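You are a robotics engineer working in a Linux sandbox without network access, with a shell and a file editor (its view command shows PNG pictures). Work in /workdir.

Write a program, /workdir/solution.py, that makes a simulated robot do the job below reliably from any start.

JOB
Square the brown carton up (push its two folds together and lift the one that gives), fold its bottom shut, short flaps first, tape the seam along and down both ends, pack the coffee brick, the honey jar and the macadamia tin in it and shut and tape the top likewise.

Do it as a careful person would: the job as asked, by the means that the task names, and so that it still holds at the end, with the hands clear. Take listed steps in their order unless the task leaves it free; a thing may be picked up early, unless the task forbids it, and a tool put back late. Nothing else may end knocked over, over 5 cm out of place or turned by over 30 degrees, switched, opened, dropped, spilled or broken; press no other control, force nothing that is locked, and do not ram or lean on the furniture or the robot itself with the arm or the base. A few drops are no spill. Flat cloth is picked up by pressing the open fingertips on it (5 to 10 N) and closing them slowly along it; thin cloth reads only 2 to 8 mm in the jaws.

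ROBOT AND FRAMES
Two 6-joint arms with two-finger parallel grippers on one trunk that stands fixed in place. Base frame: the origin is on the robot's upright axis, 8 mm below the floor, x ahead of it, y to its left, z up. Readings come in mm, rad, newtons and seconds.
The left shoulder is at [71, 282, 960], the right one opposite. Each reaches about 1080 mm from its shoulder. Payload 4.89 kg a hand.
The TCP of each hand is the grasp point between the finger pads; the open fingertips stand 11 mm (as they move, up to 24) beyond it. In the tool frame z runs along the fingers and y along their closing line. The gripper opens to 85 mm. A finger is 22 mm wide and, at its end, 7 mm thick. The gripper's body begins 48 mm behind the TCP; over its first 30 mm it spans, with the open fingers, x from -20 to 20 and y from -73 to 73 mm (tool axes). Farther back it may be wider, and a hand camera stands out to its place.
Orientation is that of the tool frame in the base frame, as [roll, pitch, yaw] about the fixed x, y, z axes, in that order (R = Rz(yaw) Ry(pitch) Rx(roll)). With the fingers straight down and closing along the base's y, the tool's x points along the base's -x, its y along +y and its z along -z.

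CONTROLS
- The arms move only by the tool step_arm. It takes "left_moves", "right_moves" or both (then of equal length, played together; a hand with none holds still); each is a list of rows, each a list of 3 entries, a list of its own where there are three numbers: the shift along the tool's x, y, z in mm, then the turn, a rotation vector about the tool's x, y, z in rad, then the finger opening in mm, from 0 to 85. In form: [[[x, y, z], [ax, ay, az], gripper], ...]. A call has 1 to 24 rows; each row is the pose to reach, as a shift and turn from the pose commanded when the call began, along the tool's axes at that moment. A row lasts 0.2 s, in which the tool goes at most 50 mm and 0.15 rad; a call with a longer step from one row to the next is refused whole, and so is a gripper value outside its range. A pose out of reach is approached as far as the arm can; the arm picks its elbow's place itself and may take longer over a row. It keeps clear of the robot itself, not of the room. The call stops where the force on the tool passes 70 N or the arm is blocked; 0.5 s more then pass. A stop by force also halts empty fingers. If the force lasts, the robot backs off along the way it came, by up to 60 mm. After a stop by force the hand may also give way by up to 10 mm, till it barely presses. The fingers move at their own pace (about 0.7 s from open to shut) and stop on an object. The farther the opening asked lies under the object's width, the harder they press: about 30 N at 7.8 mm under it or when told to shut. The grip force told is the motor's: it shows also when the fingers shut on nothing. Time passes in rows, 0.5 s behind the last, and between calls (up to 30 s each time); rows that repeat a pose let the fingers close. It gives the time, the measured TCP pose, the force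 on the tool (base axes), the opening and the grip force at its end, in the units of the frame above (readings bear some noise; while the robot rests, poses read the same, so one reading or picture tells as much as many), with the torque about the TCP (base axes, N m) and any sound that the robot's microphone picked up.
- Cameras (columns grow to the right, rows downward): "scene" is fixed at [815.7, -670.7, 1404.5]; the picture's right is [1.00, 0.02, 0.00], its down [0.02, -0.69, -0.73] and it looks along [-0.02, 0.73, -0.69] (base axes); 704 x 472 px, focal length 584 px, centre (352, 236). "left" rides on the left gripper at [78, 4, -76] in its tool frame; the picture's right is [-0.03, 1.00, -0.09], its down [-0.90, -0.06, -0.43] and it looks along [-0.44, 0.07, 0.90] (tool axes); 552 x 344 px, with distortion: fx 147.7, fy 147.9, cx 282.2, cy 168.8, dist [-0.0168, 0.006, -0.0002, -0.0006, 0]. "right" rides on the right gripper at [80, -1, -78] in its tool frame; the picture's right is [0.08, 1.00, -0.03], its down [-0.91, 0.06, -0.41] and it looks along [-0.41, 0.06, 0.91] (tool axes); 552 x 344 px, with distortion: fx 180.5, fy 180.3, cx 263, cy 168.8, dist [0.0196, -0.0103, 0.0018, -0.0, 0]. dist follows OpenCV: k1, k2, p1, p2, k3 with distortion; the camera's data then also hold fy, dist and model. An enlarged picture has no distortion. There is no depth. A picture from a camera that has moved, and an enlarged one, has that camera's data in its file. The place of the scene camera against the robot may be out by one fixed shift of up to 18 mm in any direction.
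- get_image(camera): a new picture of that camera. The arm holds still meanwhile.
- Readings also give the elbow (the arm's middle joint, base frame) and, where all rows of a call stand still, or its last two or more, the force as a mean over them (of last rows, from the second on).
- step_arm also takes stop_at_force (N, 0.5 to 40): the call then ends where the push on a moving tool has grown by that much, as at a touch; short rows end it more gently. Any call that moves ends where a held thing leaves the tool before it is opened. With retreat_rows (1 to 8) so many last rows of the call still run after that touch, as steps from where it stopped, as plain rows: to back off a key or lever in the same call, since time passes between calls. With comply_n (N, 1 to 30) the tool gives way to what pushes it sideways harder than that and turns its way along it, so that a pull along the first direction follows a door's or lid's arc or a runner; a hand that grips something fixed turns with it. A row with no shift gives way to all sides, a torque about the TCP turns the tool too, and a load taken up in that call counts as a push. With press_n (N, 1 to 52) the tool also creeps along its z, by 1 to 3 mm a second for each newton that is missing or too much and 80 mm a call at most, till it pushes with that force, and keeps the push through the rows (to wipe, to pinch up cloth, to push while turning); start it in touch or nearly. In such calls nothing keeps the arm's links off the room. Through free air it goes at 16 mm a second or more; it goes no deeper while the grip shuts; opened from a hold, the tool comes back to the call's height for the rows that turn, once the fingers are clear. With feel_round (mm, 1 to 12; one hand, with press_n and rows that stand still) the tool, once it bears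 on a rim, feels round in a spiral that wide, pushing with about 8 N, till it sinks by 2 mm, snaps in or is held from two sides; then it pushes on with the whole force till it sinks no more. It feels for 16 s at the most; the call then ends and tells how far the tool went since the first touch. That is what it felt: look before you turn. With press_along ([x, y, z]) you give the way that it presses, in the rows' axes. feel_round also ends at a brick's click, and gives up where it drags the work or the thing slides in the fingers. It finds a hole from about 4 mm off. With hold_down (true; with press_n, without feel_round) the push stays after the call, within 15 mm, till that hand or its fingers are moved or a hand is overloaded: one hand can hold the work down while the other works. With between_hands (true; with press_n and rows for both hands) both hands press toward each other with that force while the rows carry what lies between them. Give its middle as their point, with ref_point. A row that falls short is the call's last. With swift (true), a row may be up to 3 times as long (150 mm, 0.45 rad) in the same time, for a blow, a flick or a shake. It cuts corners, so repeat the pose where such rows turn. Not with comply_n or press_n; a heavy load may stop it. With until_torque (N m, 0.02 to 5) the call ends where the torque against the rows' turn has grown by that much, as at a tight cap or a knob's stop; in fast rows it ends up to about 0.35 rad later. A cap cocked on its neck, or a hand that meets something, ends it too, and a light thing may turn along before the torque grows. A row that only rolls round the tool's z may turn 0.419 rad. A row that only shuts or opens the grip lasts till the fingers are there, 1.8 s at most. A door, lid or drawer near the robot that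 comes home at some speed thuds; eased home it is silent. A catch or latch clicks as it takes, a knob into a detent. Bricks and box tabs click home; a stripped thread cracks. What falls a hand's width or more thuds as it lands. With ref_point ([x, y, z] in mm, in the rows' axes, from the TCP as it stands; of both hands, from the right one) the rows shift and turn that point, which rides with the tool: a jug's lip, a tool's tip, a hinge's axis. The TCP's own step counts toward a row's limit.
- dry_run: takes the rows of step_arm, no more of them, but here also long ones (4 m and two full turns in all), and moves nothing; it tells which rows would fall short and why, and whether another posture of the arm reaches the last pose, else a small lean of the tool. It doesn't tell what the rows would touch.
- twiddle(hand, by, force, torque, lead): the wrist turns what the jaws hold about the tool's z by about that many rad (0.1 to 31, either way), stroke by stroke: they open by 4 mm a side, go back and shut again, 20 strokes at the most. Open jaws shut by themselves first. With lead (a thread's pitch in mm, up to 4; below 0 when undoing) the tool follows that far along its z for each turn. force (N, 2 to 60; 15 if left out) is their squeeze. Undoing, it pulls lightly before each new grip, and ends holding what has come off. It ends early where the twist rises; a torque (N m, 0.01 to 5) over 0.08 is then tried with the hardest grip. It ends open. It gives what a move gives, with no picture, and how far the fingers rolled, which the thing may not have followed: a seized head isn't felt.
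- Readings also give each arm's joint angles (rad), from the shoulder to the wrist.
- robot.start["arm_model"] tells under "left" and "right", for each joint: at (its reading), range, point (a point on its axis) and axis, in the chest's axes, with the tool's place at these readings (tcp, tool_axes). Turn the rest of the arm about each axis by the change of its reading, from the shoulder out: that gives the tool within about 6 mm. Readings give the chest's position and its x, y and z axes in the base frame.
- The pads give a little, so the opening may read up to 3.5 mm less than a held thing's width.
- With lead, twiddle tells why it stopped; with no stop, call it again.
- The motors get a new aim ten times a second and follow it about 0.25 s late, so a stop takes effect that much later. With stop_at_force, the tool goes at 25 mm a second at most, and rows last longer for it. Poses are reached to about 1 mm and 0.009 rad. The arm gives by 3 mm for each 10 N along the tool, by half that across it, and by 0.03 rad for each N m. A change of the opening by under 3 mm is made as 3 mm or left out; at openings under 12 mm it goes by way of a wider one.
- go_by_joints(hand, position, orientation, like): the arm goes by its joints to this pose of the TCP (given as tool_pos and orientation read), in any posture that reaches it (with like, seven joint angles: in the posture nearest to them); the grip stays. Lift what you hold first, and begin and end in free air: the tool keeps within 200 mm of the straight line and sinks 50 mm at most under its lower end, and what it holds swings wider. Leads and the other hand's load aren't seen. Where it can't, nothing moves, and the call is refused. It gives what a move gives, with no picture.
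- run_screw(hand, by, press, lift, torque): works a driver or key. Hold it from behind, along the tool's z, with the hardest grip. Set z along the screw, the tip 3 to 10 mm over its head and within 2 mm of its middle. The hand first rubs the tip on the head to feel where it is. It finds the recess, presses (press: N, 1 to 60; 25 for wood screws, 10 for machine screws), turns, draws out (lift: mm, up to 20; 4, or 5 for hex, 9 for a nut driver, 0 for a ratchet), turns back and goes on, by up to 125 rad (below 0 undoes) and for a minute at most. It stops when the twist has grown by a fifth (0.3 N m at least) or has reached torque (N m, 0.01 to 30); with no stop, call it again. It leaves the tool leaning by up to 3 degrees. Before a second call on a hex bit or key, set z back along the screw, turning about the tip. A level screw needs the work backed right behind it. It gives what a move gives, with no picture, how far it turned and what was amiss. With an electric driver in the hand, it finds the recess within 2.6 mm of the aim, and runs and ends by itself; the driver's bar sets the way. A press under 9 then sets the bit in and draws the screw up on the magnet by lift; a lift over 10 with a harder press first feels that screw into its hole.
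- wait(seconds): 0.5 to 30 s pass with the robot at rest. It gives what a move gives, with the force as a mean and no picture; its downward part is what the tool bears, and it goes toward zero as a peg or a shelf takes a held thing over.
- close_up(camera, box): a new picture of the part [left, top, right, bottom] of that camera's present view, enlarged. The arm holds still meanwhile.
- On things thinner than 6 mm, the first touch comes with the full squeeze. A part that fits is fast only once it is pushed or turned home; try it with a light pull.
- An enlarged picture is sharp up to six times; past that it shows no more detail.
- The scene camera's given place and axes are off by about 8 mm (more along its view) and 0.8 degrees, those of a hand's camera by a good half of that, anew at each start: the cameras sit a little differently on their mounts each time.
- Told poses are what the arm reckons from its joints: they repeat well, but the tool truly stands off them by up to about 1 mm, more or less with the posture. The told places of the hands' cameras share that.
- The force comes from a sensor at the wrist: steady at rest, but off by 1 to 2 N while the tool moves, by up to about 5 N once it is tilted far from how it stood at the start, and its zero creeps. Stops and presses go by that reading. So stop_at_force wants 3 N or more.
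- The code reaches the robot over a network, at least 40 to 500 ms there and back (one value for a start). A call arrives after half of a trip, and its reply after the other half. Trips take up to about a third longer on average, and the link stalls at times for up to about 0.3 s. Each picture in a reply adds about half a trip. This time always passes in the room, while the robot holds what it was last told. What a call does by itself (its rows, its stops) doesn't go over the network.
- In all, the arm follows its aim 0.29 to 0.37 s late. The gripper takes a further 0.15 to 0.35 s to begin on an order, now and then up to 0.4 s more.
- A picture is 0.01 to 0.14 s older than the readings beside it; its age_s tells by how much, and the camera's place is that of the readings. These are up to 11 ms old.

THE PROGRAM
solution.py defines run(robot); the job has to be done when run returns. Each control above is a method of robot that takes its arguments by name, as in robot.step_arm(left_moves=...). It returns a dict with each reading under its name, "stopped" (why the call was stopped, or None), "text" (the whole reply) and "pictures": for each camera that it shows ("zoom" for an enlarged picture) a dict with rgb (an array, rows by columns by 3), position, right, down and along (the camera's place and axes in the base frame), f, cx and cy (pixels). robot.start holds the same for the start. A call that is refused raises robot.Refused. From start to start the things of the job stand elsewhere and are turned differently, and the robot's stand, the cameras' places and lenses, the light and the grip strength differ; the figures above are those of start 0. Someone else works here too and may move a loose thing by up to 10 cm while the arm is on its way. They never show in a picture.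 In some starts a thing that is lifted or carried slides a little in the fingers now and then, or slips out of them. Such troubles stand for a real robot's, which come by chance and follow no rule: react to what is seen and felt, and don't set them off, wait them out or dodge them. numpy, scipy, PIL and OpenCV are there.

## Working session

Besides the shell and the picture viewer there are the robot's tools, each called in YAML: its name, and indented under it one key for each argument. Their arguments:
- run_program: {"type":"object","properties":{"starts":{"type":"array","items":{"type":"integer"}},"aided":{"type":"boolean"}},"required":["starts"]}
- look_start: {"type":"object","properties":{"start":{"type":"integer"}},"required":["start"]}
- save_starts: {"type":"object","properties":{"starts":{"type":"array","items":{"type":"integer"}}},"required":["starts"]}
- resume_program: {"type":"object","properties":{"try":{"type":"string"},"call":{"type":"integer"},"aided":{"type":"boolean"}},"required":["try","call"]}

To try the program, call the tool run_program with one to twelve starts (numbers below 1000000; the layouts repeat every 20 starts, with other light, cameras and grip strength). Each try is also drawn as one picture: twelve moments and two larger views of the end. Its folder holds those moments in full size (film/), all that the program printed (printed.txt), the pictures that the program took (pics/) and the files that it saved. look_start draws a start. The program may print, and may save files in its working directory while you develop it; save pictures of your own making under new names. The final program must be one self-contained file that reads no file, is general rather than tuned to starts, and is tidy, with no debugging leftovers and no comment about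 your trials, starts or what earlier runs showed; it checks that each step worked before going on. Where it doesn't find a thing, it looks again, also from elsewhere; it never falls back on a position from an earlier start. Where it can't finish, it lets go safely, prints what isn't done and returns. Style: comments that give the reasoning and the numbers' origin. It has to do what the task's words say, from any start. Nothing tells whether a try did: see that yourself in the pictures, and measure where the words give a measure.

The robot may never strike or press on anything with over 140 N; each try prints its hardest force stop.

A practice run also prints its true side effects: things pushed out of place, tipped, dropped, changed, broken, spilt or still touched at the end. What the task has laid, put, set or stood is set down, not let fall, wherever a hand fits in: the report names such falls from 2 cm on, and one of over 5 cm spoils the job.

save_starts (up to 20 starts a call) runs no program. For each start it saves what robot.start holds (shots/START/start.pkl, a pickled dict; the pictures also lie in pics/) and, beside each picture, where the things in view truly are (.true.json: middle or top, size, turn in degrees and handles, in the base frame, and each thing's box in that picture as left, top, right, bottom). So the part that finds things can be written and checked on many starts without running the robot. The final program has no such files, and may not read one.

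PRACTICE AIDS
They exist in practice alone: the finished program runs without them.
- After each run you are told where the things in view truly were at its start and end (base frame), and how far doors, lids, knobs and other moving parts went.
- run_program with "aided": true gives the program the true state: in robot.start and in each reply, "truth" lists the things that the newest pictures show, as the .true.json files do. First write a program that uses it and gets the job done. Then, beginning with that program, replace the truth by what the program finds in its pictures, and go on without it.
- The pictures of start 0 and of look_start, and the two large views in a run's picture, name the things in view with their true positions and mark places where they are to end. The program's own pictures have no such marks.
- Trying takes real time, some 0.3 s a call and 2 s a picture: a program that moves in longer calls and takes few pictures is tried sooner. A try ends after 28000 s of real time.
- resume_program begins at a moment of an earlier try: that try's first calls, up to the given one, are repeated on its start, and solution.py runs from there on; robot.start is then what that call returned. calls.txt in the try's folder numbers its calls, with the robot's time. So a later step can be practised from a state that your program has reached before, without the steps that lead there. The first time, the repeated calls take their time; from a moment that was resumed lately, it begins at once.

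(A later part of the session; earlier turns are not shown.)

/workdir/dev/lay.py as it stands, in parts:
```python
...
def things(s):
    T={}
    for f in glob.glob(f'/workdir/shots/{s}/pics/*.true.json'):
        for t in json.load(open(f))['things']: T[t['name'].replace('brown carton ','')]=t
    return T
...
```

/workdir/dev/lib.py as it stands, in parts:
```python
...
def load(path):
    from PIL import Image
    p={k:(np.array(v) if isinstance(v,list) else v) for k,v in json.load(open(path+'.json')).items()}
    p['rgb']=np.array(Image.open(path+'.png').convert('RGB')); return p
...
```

View /workdir/view/a.png

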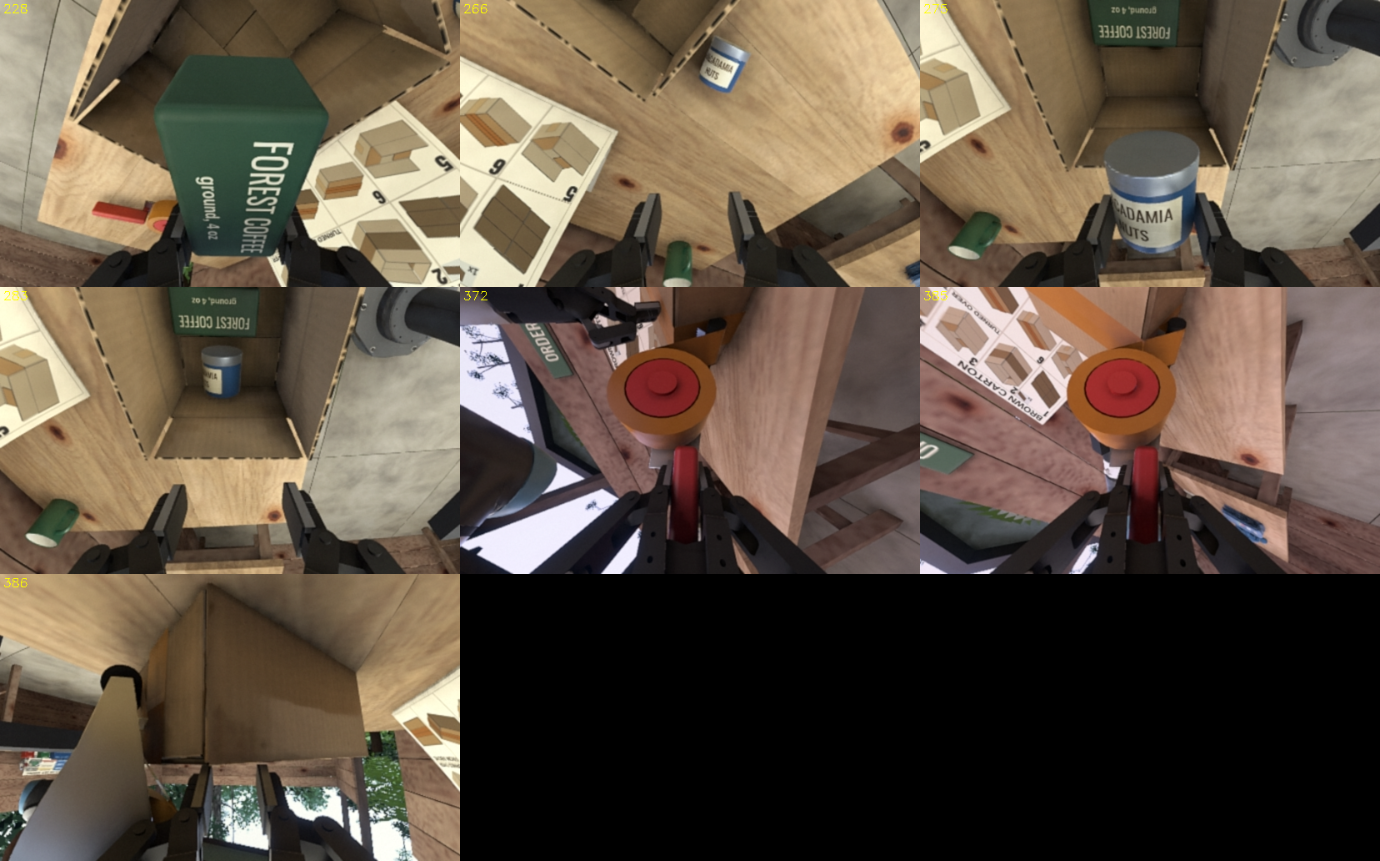

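```bash
cd /workdir && python3 - <<'E'
from PIL import Image
import glob,pickle,numpy as np
fs=sorted(glob.glob('runs/047_start11/film/*.png'))[2:8]; fs.pop(1)
W=Image.new('RGB',(1400,188))
for i,f in enumerate(fs): W.paste(Image.open(f).resize((280,188)),(280*i,0))
W.save('view/a.png')
import sys; sys.path.insert(0,'dev')
import lay
from scipy.spatial.transform import Rotation
for s in range(40):
    T=lay.things(s); t=[(k[:5],T[k]['tilt']) for k in('coffee brick','honey jar','macadamia tin','red tape gun') if k in T and T[k]['tilt']]
    if t: print(s,t)
S=pickle.load(open('shots/11/start.pkl','rb')); R=Rotation.from_euler('xyz',S['left_orientation']).as_matrix(); print((S['pictures']['left']['position']-np.array(S['left_tool_pos']))@R, {k:v for k,v in S['pictures']['left'].items() if k!='rgb'})
print(lay.things(11)['coffee brick'])
E
```

```text
[ 79.9  -2.  -72.7] {'position': array([ 532.9,  214.3, 1143.1]), 'right': array([0., 1., 0.]), 'down': array([ 0.9, -0. ,  0.4]), 'along': array([ 0.4,  0. , -0.9]), 'f': 232.2, 'cx': 284.4, 'cy': 173.6, 'fy': 232.7, 'dist': array([-0., -0.,  0.,  0.,  0.]), 'model': 'radial', 'age_s': 0.022}
{'name': 'coffee brick', 'centre': [837.0, 145.0, 757.0], 'size': [100.0, 50.0, 50.0], 'yaw': 69.0, 'tilt': 0, 'foot_top_z': [732.0, 782.0], 'box': [222, 215, 276, 259]}
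```

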